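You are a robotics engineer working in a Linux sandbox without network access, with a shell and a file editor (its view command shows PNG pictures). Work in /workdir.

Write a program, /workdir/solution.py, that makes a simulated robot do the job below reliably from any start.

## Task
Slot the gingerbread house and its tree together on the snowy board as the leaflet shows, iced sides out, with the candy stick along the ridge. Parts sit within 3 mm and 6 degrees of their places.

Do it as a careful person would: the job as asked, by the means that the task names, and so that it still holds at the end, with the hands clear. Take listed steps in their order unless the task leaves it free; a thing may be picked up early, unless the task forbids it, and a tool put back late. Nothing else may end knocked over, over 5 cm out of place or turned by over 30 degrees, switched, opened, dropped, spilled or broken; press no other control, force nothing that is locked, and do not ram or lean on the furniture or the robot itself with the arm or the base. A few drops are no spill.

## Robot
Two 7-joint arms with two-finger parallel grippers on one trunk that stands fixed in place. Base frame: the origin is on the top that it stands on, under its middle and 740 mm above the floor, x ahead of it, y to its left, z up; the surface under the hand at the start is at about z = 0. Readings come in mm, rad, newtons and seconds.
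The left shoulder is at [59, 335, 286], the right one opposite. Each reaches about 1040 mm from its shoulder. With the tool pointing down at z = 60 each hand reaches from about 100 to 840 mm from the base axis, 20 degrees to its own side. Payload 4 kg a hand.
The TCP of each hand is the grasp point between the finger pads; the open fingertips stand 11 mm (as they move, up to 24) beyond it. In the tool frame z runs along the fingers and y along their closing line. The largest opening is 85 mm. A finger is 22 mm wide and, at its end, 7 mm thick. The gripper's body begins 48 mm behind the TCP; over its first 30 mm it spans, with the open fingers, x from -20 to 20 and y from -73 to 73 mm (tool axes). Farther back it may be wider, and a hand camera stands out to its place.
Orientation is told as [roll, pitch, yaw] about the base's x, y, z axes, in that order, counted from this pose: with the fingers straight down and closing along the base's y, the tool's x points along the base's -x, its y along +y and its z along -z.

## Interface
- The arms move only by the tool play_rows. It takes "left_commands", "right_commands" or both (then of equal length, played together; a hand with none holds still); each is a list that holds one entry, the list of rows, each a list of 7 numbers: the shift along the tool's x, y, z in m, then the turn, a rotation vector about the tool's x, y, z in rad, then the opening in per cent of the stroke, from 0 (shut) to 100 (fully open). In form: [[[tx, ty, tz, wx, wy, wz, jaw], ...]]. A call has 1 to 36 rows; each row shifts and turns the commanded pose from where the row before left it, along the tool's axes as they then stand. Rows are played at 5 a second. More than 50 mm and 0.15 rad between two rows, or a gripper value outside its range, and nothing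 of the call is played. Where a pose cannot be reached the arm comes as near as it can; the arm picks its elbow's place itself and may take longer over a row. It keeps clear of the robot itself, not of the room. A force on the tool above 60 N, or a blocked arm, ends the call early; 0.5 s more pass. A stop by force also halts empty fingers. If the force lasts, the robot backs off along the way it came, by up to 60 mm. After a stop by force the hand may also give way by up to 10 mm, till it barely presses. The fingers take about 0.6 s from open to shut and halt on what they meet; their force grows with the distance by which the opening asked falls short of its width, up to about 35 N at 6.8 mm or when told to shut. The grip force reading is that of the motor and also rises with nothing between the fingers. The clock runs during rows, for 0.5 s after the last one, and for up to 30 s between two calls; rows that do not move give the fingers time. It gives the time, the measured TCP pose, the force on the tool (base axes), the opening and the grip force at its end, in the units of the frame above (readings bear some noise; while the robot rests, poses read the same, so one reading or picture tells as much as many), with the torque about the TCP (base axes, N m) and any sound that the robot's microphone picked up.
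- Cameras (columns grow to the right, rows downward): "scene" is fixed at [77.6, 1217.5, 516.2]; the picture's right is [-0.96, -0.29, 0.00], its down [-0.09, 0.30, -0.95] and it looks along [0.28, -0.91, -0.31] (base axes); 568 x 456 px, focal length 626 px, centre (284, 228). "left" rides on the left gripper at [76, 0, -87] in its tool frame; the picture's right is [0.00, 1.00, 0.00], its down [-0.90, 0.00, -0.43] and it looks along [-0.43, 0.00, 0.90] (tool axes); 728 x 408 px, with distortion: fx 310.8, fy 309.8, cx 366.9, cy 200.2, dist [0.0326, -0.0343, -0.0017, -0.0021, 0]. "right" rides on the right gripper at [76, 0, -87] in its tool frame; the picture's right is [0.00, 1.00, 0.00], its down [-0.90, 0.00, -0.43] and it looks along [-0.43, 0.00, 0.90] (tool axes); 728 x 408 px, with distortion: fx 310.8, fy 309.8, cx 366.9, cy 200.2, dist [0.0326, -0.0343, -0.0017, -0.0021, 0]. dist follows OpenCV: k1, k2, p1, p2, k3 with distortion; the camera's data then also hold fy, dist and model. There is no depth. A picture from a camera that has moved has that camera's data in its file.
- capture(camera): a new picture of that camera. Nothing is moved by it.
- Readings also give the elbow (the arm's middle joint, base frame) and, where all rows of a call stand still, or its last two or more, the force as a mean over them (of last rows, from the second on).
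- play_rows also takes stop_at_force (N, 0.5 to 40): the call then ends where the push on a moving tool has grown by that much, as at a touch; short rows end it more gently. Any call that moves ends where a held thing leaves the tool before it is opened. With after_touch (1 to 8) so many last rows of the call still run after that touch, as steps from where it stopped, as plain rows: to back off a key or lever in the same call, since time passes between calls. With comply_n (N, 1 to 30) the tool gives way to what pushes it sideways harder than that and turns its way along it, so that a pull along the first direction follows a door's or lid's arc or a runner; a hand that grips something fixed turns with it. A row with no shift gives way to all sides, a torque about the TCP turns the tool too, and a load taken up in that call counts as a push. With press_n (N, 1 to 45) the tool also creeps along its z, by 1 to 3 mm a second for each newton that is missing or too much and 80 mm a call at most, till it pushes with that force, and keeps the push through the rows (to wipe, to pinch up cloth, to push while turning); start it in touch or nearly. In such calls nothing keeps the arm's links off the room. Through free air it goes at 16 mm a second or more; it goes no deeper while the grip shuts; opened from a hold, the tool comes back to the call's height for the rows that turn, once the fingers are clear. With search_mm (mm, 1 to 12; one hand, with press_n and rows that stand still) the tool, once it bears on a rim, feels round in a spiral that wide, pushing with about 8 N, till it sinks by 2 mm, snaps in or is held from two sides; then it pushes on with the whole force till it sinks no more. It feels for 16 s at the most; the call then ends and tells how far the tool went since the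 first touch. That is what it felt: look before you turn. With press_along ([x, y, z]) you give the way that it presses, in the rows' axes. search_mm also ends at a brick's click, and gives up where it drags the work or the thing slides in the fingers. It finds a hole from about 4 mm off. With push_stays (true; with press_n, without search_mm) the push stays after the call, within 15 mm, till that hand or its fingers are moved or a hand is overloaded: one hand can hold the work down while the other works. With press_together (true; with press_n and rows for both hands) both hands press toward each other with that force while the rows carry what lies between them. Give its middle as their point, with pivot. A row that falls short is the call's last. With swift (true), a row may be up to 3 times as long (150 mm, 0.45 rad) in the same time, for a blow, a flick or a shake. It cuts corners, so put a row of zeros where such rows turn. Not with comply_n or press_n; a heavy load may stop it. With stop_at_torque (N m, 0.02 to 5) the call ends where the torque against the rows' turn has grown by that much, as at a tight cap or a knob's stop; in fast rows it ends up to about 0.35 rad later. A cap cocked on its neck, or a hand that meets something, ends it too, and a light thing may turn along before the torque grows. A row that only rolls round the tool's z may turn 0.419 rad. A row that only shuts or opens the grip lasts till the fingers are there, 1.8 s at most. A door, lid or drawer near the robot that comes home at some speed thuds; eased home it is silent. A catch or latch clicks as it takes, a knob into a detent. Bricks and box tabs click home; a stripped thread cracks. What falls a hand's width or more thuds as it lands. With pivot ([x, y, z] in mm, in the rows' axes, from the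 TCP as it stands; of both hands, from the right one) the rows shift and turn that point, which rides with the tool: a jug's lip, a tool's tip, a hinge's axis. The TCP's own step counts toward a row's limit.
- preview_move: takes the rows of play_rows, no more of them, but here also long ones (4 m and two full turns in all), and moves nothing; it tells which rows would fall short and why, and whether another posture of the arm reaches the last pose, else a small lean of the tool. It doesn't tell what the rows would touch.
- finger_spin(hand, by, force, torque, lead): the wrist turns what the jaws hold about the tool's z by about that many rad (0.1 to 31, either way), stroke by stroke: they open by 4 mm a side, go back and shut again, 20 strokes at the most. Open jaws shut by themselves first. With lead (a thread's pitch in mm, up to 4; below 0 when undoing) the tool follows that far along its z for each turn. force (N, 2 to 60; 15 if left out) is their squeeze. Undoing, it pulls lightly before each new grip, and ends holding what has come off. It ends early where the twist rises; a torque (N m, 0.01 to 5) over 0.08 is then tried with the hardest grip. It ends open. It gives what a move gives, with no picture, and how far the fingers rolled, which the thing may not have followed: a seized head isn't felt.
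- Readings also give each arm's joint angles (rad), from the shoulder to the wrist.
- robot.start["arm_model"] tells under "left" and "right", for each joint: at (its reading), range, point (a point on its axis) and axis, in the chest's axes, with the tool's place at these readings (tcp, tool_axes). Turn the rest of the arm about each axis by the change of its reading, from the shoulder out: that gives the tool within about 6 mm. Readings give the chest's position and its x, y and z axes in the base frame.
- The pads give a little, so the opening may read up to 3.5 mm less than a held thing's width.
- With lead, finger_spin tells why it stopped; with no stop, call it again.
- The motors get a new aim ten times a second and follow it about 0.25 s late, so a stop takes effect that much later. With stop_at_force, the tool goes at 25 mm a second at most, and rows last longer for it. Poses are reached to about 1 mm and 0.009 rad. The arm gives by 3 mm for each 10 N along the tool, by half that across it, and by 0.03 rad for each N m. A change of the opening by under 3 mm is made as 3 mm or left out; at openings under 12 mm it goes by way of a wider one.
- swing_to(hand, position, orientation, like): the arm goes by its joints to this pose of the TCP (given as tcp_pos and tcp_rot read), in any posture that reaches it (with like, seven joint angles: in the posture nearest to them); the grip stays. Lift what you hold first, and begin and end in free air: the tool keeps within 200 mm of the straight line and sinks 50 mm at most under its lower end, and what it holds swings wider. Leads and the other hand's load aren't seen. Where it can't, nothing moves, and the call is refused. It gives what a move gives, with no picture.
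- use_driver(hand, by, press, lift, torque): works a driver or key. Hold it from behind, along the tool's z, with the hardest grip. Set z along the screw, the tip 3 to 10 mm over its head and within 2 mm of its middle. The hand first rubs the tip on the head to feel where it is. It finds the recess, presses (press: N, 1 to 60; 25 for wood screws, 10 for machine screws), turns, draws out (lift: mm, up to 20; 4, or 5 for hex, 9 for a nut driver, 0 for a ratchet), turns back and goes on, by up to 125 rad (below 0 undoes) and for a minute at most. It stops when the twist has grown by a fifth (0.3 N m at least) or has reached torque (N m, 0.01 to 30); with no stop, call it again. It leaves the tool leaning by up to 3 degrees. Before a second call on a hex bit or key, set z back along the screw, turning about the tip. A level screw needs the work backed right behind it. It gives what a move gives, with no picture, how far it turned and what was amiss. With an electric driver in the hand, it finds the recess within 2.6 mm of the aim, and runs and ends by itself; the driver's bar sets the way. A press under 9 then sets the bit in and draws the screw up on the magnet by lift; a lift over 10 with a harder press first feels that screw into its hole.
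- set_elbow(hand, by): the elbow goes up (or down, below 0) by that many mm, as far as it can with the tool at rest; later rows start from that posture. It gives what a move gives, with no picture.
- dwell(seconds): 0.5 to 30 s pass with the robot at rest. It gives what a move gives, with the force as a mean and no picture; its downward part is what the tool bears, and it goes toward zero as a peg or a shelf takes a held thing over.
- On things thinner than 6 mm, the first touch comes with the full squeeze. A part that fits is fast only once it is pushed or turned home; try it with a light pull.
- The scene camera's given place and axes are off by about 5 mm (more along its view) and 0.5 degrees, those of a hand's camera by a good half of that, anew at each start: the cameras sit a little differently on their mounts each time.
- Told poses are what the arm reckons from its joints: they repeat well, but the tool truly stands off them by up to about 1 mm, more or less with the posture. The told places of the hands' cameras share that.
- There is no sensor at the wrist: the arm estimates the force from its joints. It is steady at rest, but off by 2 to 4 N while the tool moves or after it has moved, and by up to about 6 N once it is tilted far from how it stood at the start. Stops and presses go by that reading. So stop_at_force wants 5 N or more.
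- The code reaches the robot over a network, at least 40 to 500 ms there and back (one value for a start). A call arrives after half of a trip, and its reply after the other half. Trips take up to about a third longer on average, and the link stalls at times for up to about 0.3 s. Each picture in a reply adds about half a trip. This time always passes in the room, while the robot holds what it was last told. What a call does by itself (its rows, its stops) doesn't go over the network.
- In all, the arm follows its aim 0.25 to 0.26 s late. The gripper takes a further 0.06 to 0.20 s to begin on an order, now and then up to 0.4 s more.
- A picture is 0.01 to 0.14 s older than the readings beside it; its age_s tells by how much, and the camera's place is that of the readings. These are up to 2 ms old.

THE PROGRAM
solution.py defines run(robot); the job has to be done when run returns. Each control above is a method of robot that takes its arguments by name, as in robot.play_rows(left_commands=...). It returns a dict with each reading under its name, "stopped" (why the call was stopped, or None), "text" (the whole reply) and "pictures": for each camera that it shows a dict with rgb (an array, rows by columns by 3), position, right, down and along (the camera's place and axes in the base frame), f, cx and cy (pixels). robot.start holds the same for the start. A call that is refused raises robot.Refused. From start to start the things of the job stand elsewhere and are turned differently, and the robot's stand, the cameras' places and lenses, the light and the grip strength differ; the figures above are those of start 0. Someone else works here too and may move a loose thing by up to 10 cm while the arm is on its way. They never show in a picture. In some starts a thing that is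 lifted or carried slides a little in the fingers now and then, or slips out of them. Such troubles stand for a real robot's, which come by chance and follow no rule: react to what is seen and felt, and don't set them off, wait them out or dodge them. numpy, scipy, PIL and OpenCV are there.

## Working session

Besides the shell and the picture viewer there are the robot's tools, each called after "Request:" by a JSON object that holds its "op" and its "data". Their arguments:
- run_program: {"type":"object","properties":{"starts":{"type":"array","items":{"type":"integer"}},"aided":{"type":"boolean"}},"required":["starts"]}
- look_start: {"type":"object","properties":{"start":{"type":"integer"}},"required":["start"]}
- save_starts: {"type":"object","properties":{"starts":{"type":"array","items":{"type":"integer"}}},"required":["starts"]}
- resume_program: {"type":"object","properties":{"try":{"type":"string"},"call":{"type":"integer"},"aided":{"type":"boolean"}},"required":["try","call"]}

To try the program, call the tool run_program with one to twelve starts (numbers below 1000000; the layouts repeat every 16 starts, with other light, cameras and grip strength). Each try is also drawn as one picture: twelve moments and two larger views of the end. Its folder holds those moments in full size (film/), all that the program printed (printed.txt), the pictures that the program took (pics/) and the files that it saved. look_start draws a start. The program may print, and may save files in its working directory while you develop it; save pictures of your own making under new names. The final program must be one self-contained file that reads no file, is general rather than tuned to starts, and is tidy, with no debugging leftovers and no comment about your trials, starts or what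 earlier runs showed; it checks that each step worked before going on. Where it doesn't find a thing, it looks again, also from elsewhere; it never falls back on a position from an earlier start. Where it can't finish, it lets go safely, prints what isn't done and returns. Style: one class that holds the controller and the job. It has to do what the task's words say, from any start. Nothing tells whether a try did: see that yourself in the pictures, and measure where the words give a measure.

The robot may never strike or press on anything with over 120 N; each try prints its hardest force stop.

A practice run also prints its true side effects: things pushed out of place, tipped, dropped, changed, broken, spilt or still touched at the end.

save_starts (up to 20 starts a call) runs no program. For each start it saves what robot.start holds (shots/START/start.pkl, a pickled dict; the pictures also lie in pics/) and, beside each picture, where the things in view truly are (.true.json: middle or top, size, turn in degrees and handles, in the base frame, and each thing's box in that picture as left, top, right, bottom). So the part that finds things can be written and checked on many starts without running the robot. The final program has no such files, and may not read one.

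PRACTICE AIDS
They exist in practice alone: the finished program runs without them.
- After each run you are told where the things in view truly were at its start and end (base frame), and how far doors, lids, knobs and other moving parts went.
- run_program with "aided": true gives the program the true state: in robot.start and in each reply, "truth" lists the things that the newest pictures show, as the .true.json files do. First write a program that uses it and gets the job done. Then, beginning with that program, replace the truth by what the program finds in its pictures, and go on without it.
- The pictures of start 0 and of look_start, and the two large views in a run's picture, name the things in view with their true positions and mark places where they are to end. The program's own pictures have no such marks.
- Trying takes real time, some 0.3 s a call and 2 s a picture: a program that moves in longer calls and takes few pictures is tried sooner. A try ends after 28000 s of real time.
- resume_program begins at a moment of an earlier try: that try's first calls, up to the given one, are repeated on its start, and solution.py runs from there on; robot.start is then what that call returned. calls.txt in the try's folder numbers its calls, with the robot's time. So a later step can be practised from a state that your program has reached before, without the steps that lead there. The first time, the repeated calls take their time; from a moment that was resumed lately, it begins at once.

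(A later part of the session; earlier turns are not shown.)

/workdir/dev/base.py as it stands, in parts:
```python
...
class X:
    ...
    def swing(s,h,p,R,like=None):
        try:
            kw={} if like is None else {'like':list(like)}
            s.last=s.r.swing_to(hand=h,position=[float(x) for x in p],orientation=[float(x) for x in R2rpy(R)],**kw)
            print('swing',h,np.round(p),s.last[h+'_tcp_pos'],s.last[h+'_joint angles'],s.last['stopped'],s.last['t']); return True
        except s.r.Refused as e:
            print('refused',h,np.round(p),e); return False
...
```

View /workdir/runs/004_start5/film.png

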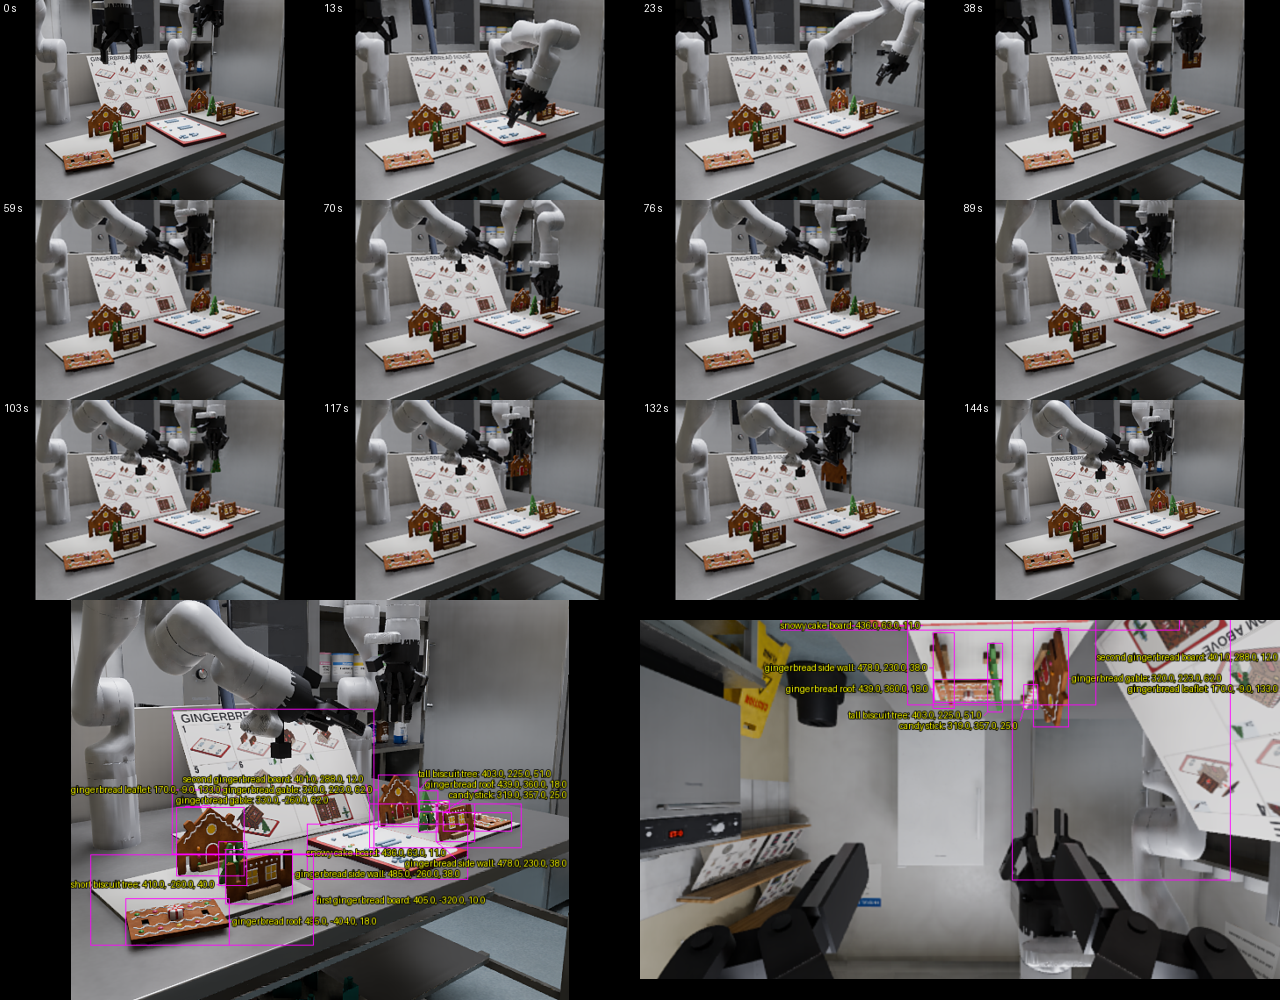

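```bash
cd /workdir; cat > dev/geo.py <<'E'
import numpy as np, cv2, pickle
def proj(pic,P):
    P=np.asarray(P,float); d=P-pic['position']
    z=d@pic['along']; x=d@pic['right']/z; y=d@pic['down']/z
    if 'dist' in pic:
        k1,k2,p1,p2,k3=pic['dist']; r2=x*x+y*y; g=1+k1*r2+k2*r2*r2+k3*r2**3
        x,y=x*g+2*p1*x*y+p2*(r2+2*x*x), y*g+p1*(r2+2*y*y)+2*p2*x*y
    return np.stack([pic['f']*x+pic['cx'],pic.get('fy',pic['f'])*y+pic['cy']],-1)
def rect(pic,o,u,v,ur,vr,s,grid=10,gain=1.0):
    U,V=np.meshgrid(np.arange(ur[0],ur[1],1/s),np.arange(vr[1],vr[0],-1/s))
    P=np.array(o,float)+U[...,None]*np.array(u,float)+V[...,None]*np.array(v,float)
    q=proj(pic,P).astype(np.float32)
    im=cv2.remap(pic['rgb'],q[...,0],q[...,1],cv2.INTER_CUBIC)
    im=np.clip(255*(im/255.)**(1/gain),0,255).astype(np.uint8)
    if grid:
        o2=im.copy()
        for a in range(int(np.ceil(ur[0]/grid))*grid,int(ur[1]),grid):
            X=int(round((a-ur[0])*s)); cv2.line(o2,(X,0),(X,im.shape[0]),(0,255,255),1)
        for b in range(int(np.ceil(vr[0]/grid))*grid,int(vr[1]),grid):
            Y=int(round((vr[1]-b)*s)); cv2.line(o2,(0,Y),(im.shape[1],Y),(0,255,255),1)
        im=cv2.addWeighted(im,0.7,o2,0.3,0)
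        for a in range(int(np.ceil(ur[0]/grid))*grid,int(ur[1]),grid):
            X=int(round((a-ur[0])*s)); cv2.putText(im,str(a),(X+2,12),0,0.4,(255,255,0),1)
        for b in range(int(np.ceil(vr[0]/grid))*grid,int(vr[1]),grid):
            Y=int(round((vr[1]-b)*s)); cv2.putText(im,str(b),(2,Y-2),0,0.4,(255,255,0),1)
    return im
def save(f,im): cv2.imwrite(f,im[...,::-1])
def tile(ims,cols):
    h=max(i.shape[0] for i in ims); w=max(i.shape[1] for i in ims); r=-(-len(ims)//cols)
    M=np.zeros((h*r,w*cols,3),np.uint8)
    for k,i in enumerate(ims): M[k//cols*h:k//cols*h+i.shape[0],k%cols*w:k%cols*w+i.shape[1]]=i
    return M
E
python3 -c "
import sys; sys.path.insert(0,'dev')
from geo import *
L=pickle.load(open('runs/004_start5/log.pkl','rb'))
print(L[0][1].keys(), L[0][1]['pictures'].keys())
P=[r['pictures'][c] for c,r in L]
save('/tmp/m.png',tile([P[i]['rgb'] for i in (0,1,2,4,5,6,8,13,18)],3))
save('/tmp/m2.png',tile([P[i]['rgb'][::-1,::-1] for i in (9,10,14,15,19,20)],2))
"
```

```text
dict_keys(['stopped', 'text', 'taken', 'truth', 'pictures']) dict_keys(['left'])
```

View /tmp/m.png

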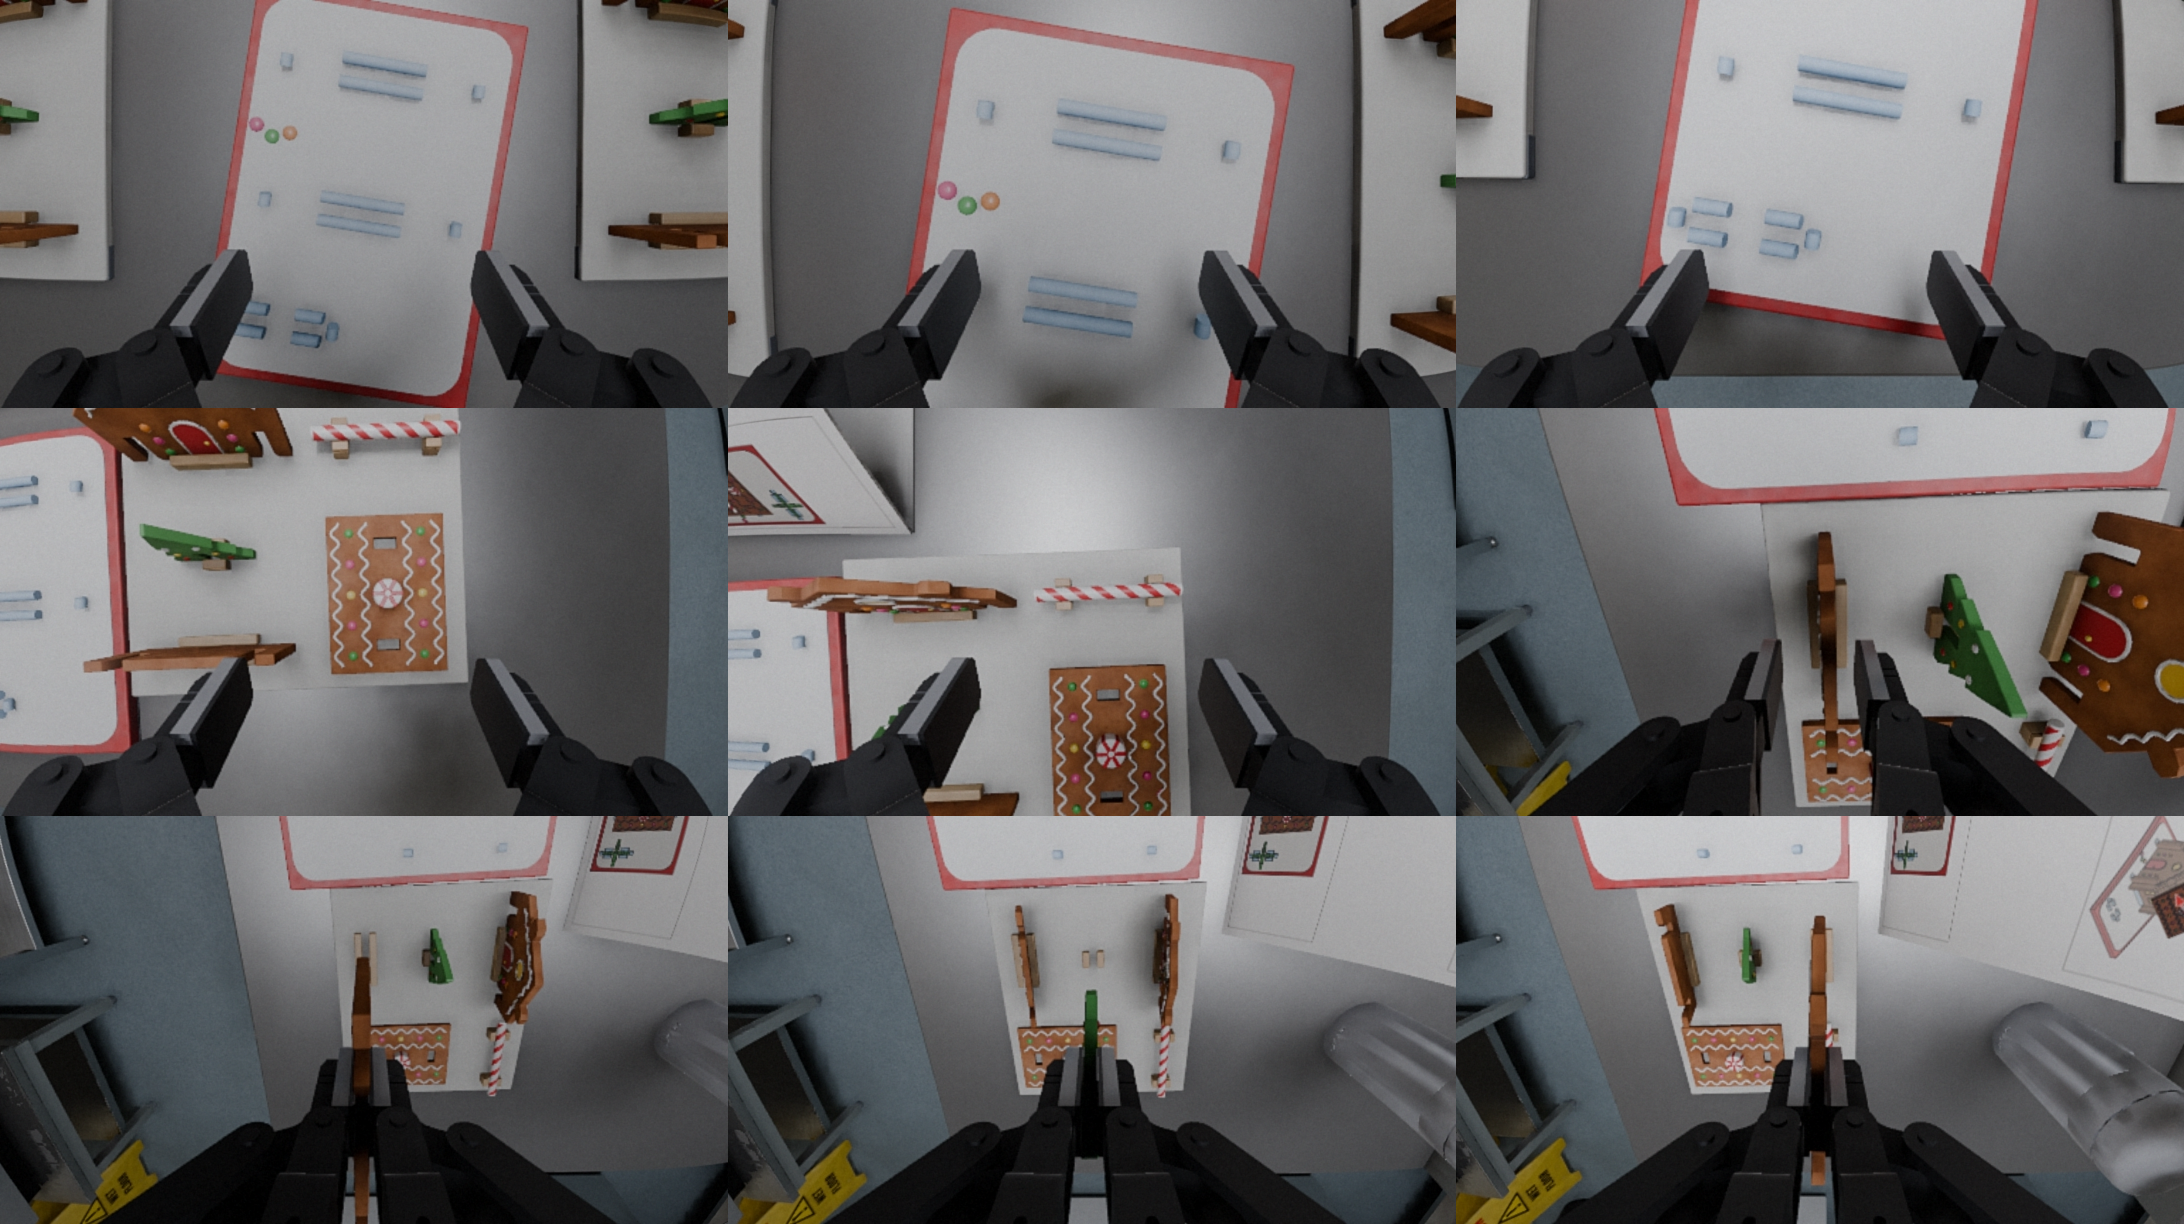

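View /tmp/m2.png

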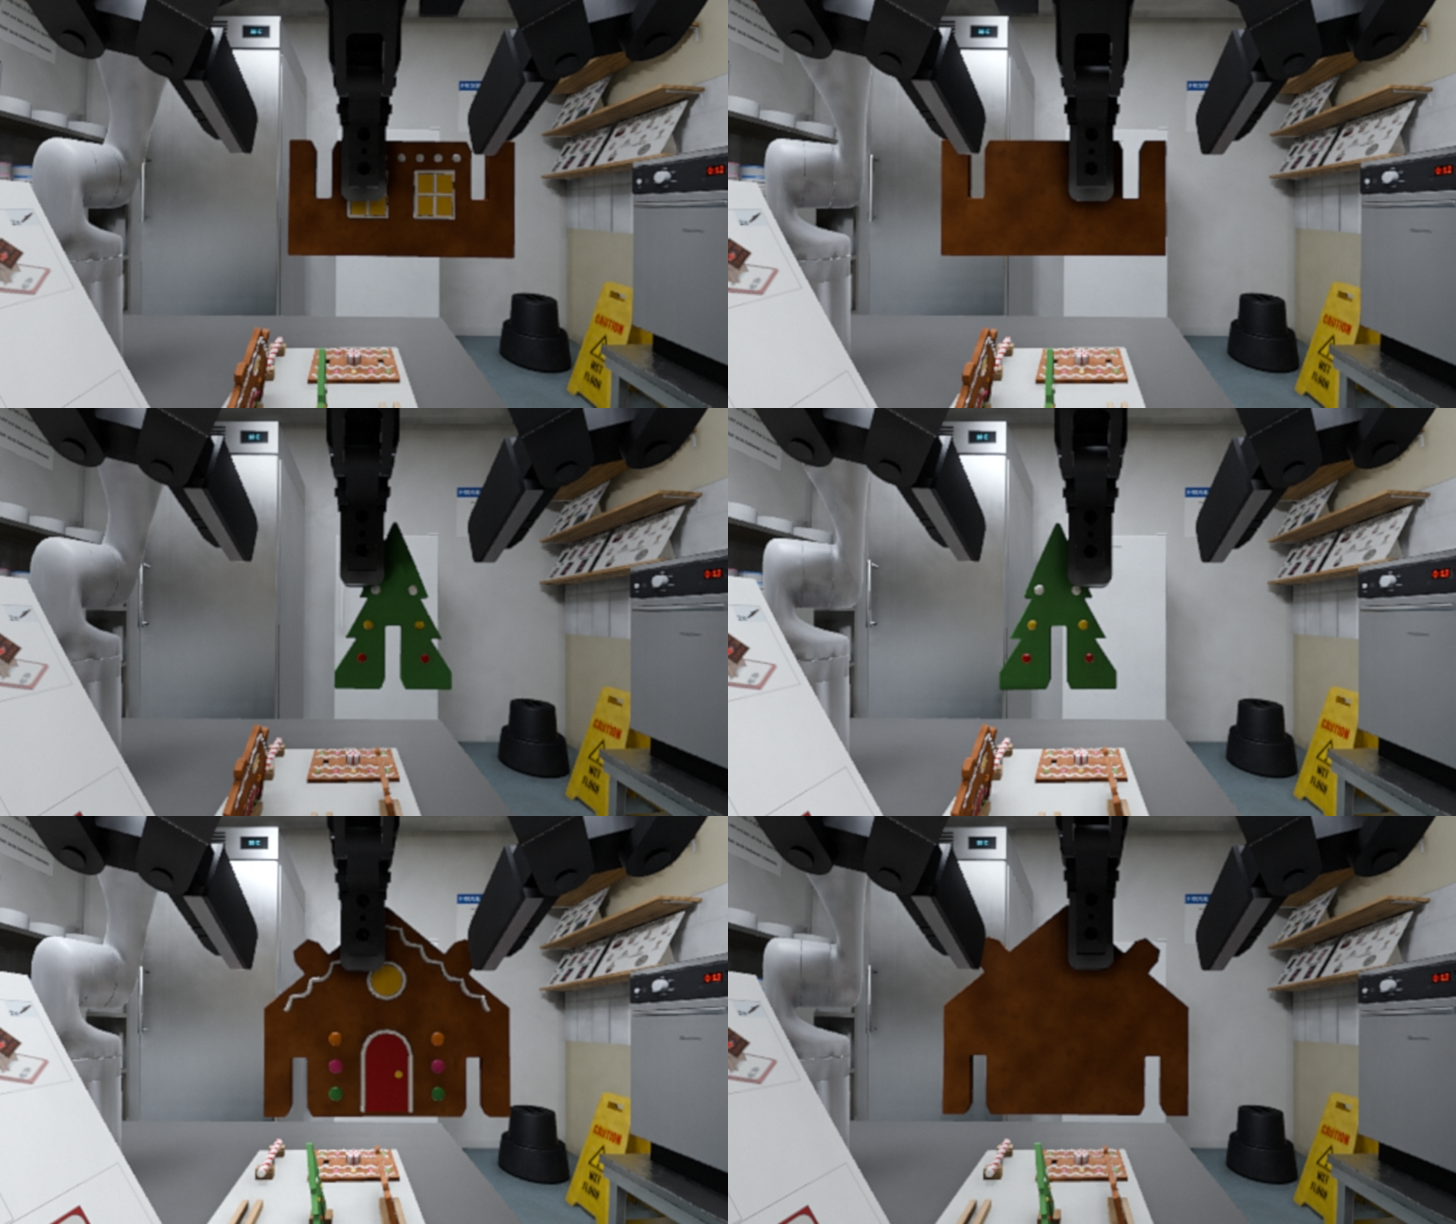

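```bash
cd /workdir; python3 -c "
import sys; sys.path.insert(0,'dev')
from geo import *
L=pickle.load(open('runs/004_start5/log.pkl','rb'))
P=[r['pictures'][c] for c,r in L]
a=rect(P[9],[470,56.5,216],[1,0,0],[0,0,1],(-70,70),(-8,70),7,gain=1.6)
b=rect(P[10],[431,56.5,216],[1,0,0],[0,0,1],(-70,70),(-8,70),7,gain=1.6)
c=rect(P[19],[462,56.5,170.5],[1,0,0],[0,0,1],(-70,70),(-8,115),7,gain=1.6)
d=rect(P[20],[437,56.5,171],[1,0,0],[0,0,1],(-70,70),(-8,115),7,gain=1.6)
save('/tmp/m.png',np.vstack([np.hstack([a,b]),np.hstack([c,d])]))
a=rect(P[14],[466,56.5,192],[1,0,0],[0,0,1],(-40,40),(-8,95),8,gain=1.6)
b=rect(P[15],[434,56.5,192],[1,0,0],[0,0,1],(-40,40),(-8,95),8,gain=1.6)
save('/tmp/m2.png',np.hstack([a,b]))
print({k:v for k,v in P[9].items() if k!='rgb'})
print({k:v for k,v in P[0].items() if k!='rgb'})
"
```

```text
{'position': array([ 451.7, -100.7,  241.6]), 'right': array([-1.    , -0.003 , -0.0018]), 'down': array([-0.0018, -0.0032,  1.    ]), 'along': array([-0.003 ,  1.    ,  0.0032]), 'f': 310.8, 'cx': 366.9, 'cy': 200.2, 'fy': 309.8, 'dist': array([ 0.0326, -0.0343, -0.0017, -0.0021,  0.    ]), 'model': 'radial', 'age_s': 0.043}
{'position': array([463. , -12.5, 220.3]), 'right': array([1.3e-03, 1.0e+00, 7.0e-04]), 'down': array([ 1.    , -0.0013,  0.0036]), 'along': array([ 3.6e-03,  7.0e-04, -1.0e+00]), 'f': 310.8, 'cx': 366.9, 'cy': 200.2, 'fy': 309.8, 'dist': array([ 0.0326, -0.0343, -0.0017, -0.0021,  0.    ]), 'model': 'radial', 'age_s': 0.036}
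```

View /tmp/m.png

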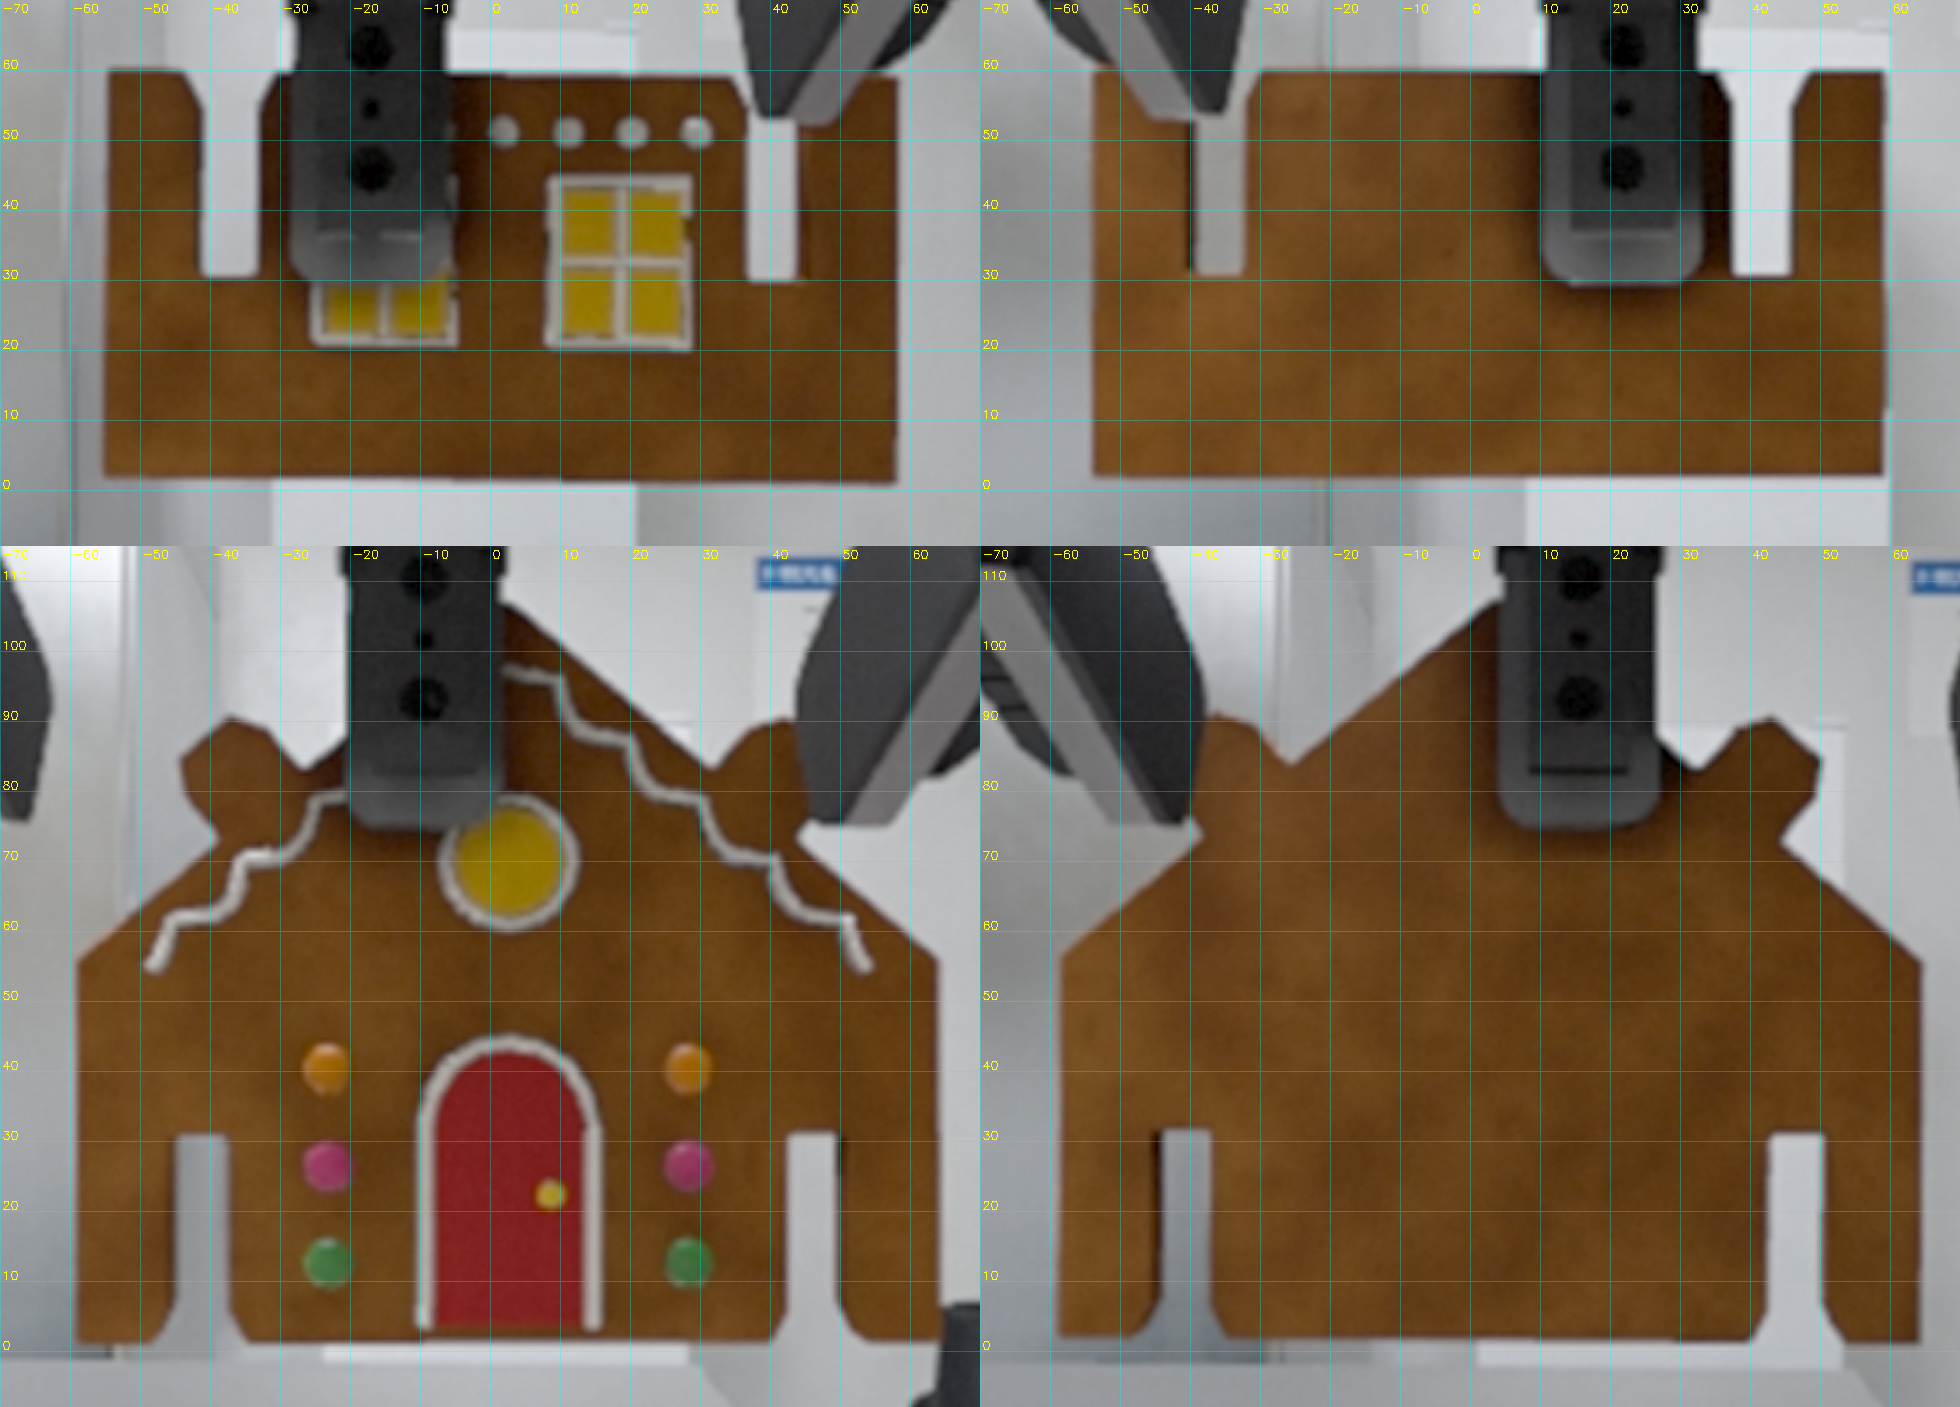

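View /tmp/m2.png

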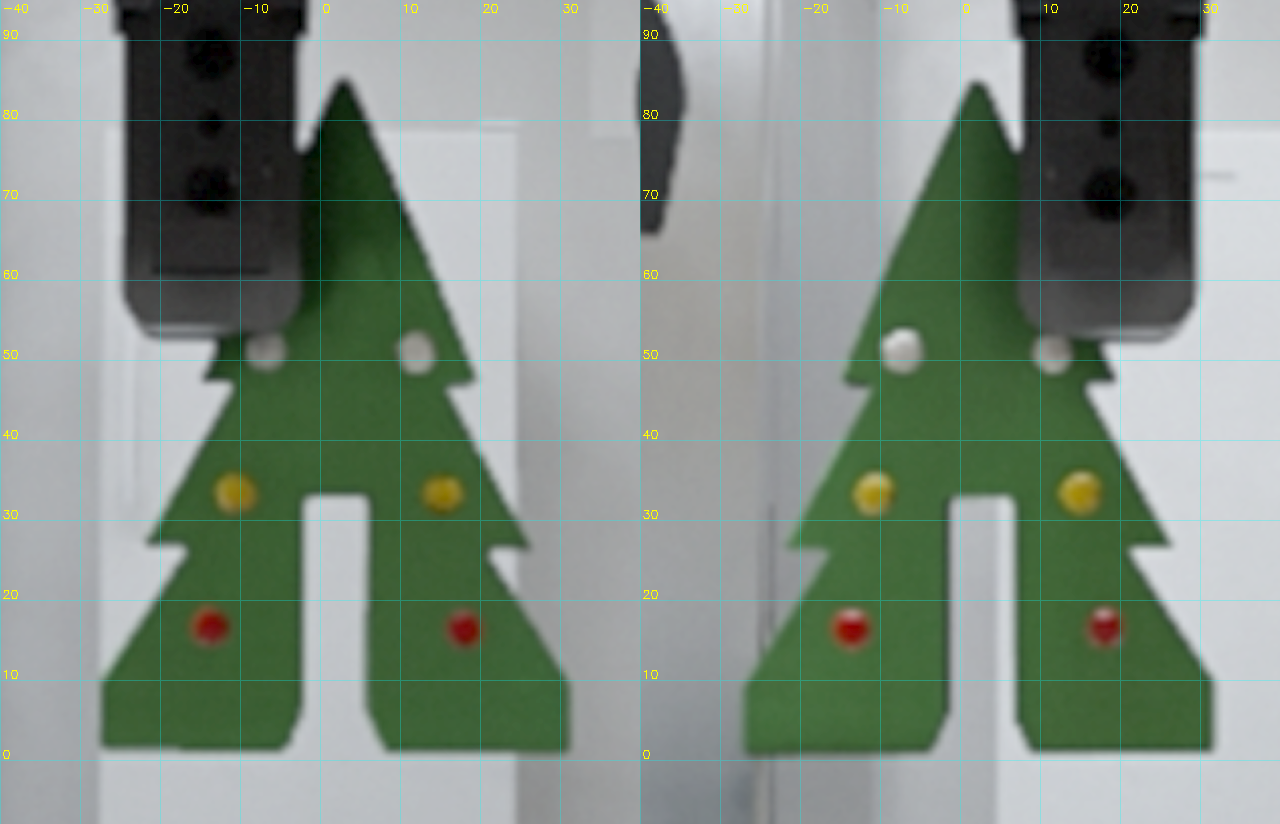

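```bash
cd /workdir; python3 -c "
import sys; sys.path.insert(0,'dev')
from geo import *
L=pickle.load(open('runs/004_start5/log.pkl','rb'))
P=[r['pictures'][c] for c,r in L]
for i in (0,1,2,4,5): print([t for t in L[i][1]['truth'] if t['name'] in ('snowy cake board','gingerbread roof','candy stick')])
a=np.radians(-9);u=[np.cos(a),np.sin(a),0];v=[-np.sin(a),np.cos(a),0]
a=rect(P[1],[464,-13,14],u,v,(-140,40),(-100,100),5.5,gain=1.3)
b=rect(P[2],[464,-13,14],u,v,(-30,140),(-100,100),5.5,gain=1.3)
save('/tmp/m.png',np.hstack([a,b]))
a=np.radians(92);u=[np.cos(a),np.sin(a),0];v=[-np.sin(a),np.cos(a),0]
a=rect(P[4],[439,360,15],u,v,(-55,55),(-70,70),7,gain=1.3)
b=rect(P[5],[319,357,25],v,-np.array(u),(-30,30),(-70,70),7,gain=1.3)
save('/tmp/m2.png',np.hstack([a,b]))
"
```

```text
[{'name': 'snowy cake board', 'centre': [464.0, -13.0, 11.0], 'size': [260.0, 180.0, 22.0], 'yaw': -9.0, 'tilt': 0, 'foot_top_z': [0.0, 22.0]}, {'name': 'gingerbread roof', 'centre': [495.0, -404.0, 18.0], 'size': [92.0, 124.0, 20.0], 'yaw': 164.0, 'tilt': 0, 'foot_top_z': [8.0, 28.0]}, {'name': 'gingerbread roof', 'centre': [445.0, 342.0, 18.0], 'size': [92.0, 124.0, 20.0], 'yaw': 90.0, 'tilt': 0, 'foot_top_z': [8.0, 28.0]}, {'name': 'candy stick', 'centre': [325.0, 345.0, 25.0], 'size': [10.0, 10.0, 110.0], 'yaw': 179.0, 'tilt': 90, 'foot_top_z': [20.0, 30.0]}]
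[{'name': 'snowy cake board', 'centre': [464.0, -13.0, 11.0], 'size': [260.0, 180.0, 22.0], 'yaw': -9.0, 'tilt': 0, 'foot_top_z': [0.0, 22.0]}, {'name': 'gingerbread roof', 'centre': [495.0, -404.0, 18.0], 'size': [92.0, 124.0, 20.0], 'yaw': 164.0, 'tilt': 0, 'foot_top_z': [8.0, 28.0]}, {'name': 'gingerbread roof', 'centre': [445.0, 342.0, 18.0], 'size': [92.0, 124.0, 20.0], 'yaw': 90.0, 'tilt': 0, 'foot_top_z': [8.0, 28.0]}, {'name': 'candy stick', 'centre': [325.0, 345.0, 25.0], 'size': [10.0, 10.0, 110.0], 'yaw': 179.0, 'tilt': 90, 'foot_top_z': [20.0, 30.0]}]
[{'name': 'snowy cake board', 'centre': [464.0, -13.0, 11.0], 'size': [260.0, 180.0, 22.0], 'yaw': -9.0, 'tilt': 0, 'foot_top_z': [0.0, 22.0]}, {'name': 'gingerbread roof', 'centre': [495.0, -404.0, 18.0], 'size': [92.0, 124.0, 20.0], 'yaw': 164.0, 'tilt': 0, 'foot_top_z': [8.0, 28.0]}, {'name': 'gingerbread roof', 'centre': [445.0, 342.0, 18.0], 'size': [92.0, 124.0, 20.0], 'yaw': 90.0, 'tilt': 0, 'foot_top_z': [8.0, 28.0]}, {'name': 'candy stick', 'centre': [325.0, 345.0, 25.0], 'size': [10.0, 10.0, 110.0], 'yaw': 179.0, 'tilt': 90, 'foot_top_z': [20.0, 30.0]}]
[{'name': 'snowy cake board', 'centre': [436.0, 63.0, 11.0], 'size': [260.0, 180.0, 22.0], 'yaw': 3.0, 'tilt': 0, 'foot_top_z': [0.0, 22.0]}, {'name': 'gingerbread roof', 'centre': [495.0, -404.0, 18.0], 'size': [92.0, 124.0, 20.0], 'yaw': 164.0, 'tilt': 0, 'foot_top_z': [8.0, 28.0]}, {'name': 'gingerbread roof', 'centre': [435.0, 360.0, 18.0], 'size': [92.0, 124.0, 20.0], 'yaw': 92.0, 'tilt': 0, 'foot_top_z': [8.0, 28.0]}, {'name': 'candy stick', 'centre': [314.0, 357.0, 25.0], 'size': [10.0, 10.0, 110.0], 'yaw': 180.0, 'tilt': 90, 'foot_top_z': [20.0, 30.0]}]
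[{'name': 'snowy cake board', 'centre': [436.0, 63.0, 11.0], 'size': [260.0, 180.0, 22.0], 'yaw': 3.0, 'tilt': 0, 'foot_top_z': [0.0, 22.0]}, {'name': 'gingerbread roof', 'centre': [495.0, -404.0, 18.0], 'size': [92.0, 124.0, 20.0], 'yaw': 164.0, 'tilt': 0, 'foot_top_z': [8.0, 28.0]}, {'name': 'gingerbread roof', 'centre': [435.0, 360.0, 18.0], 'size': [92.0, 124.0, 20.0], 'yaw': 92.0, 'tilt': 0, 'foot_top_z': [8.0, 28.0]}, {'name': 'candy stick', 'centre': [314.0, 357.0, 25.0], 'size': [10.0, 10.0, 110.0], 'yaw': 180.0, 'tilt': 90, 'foot_top_z': [20.0, 30.0]}]
```

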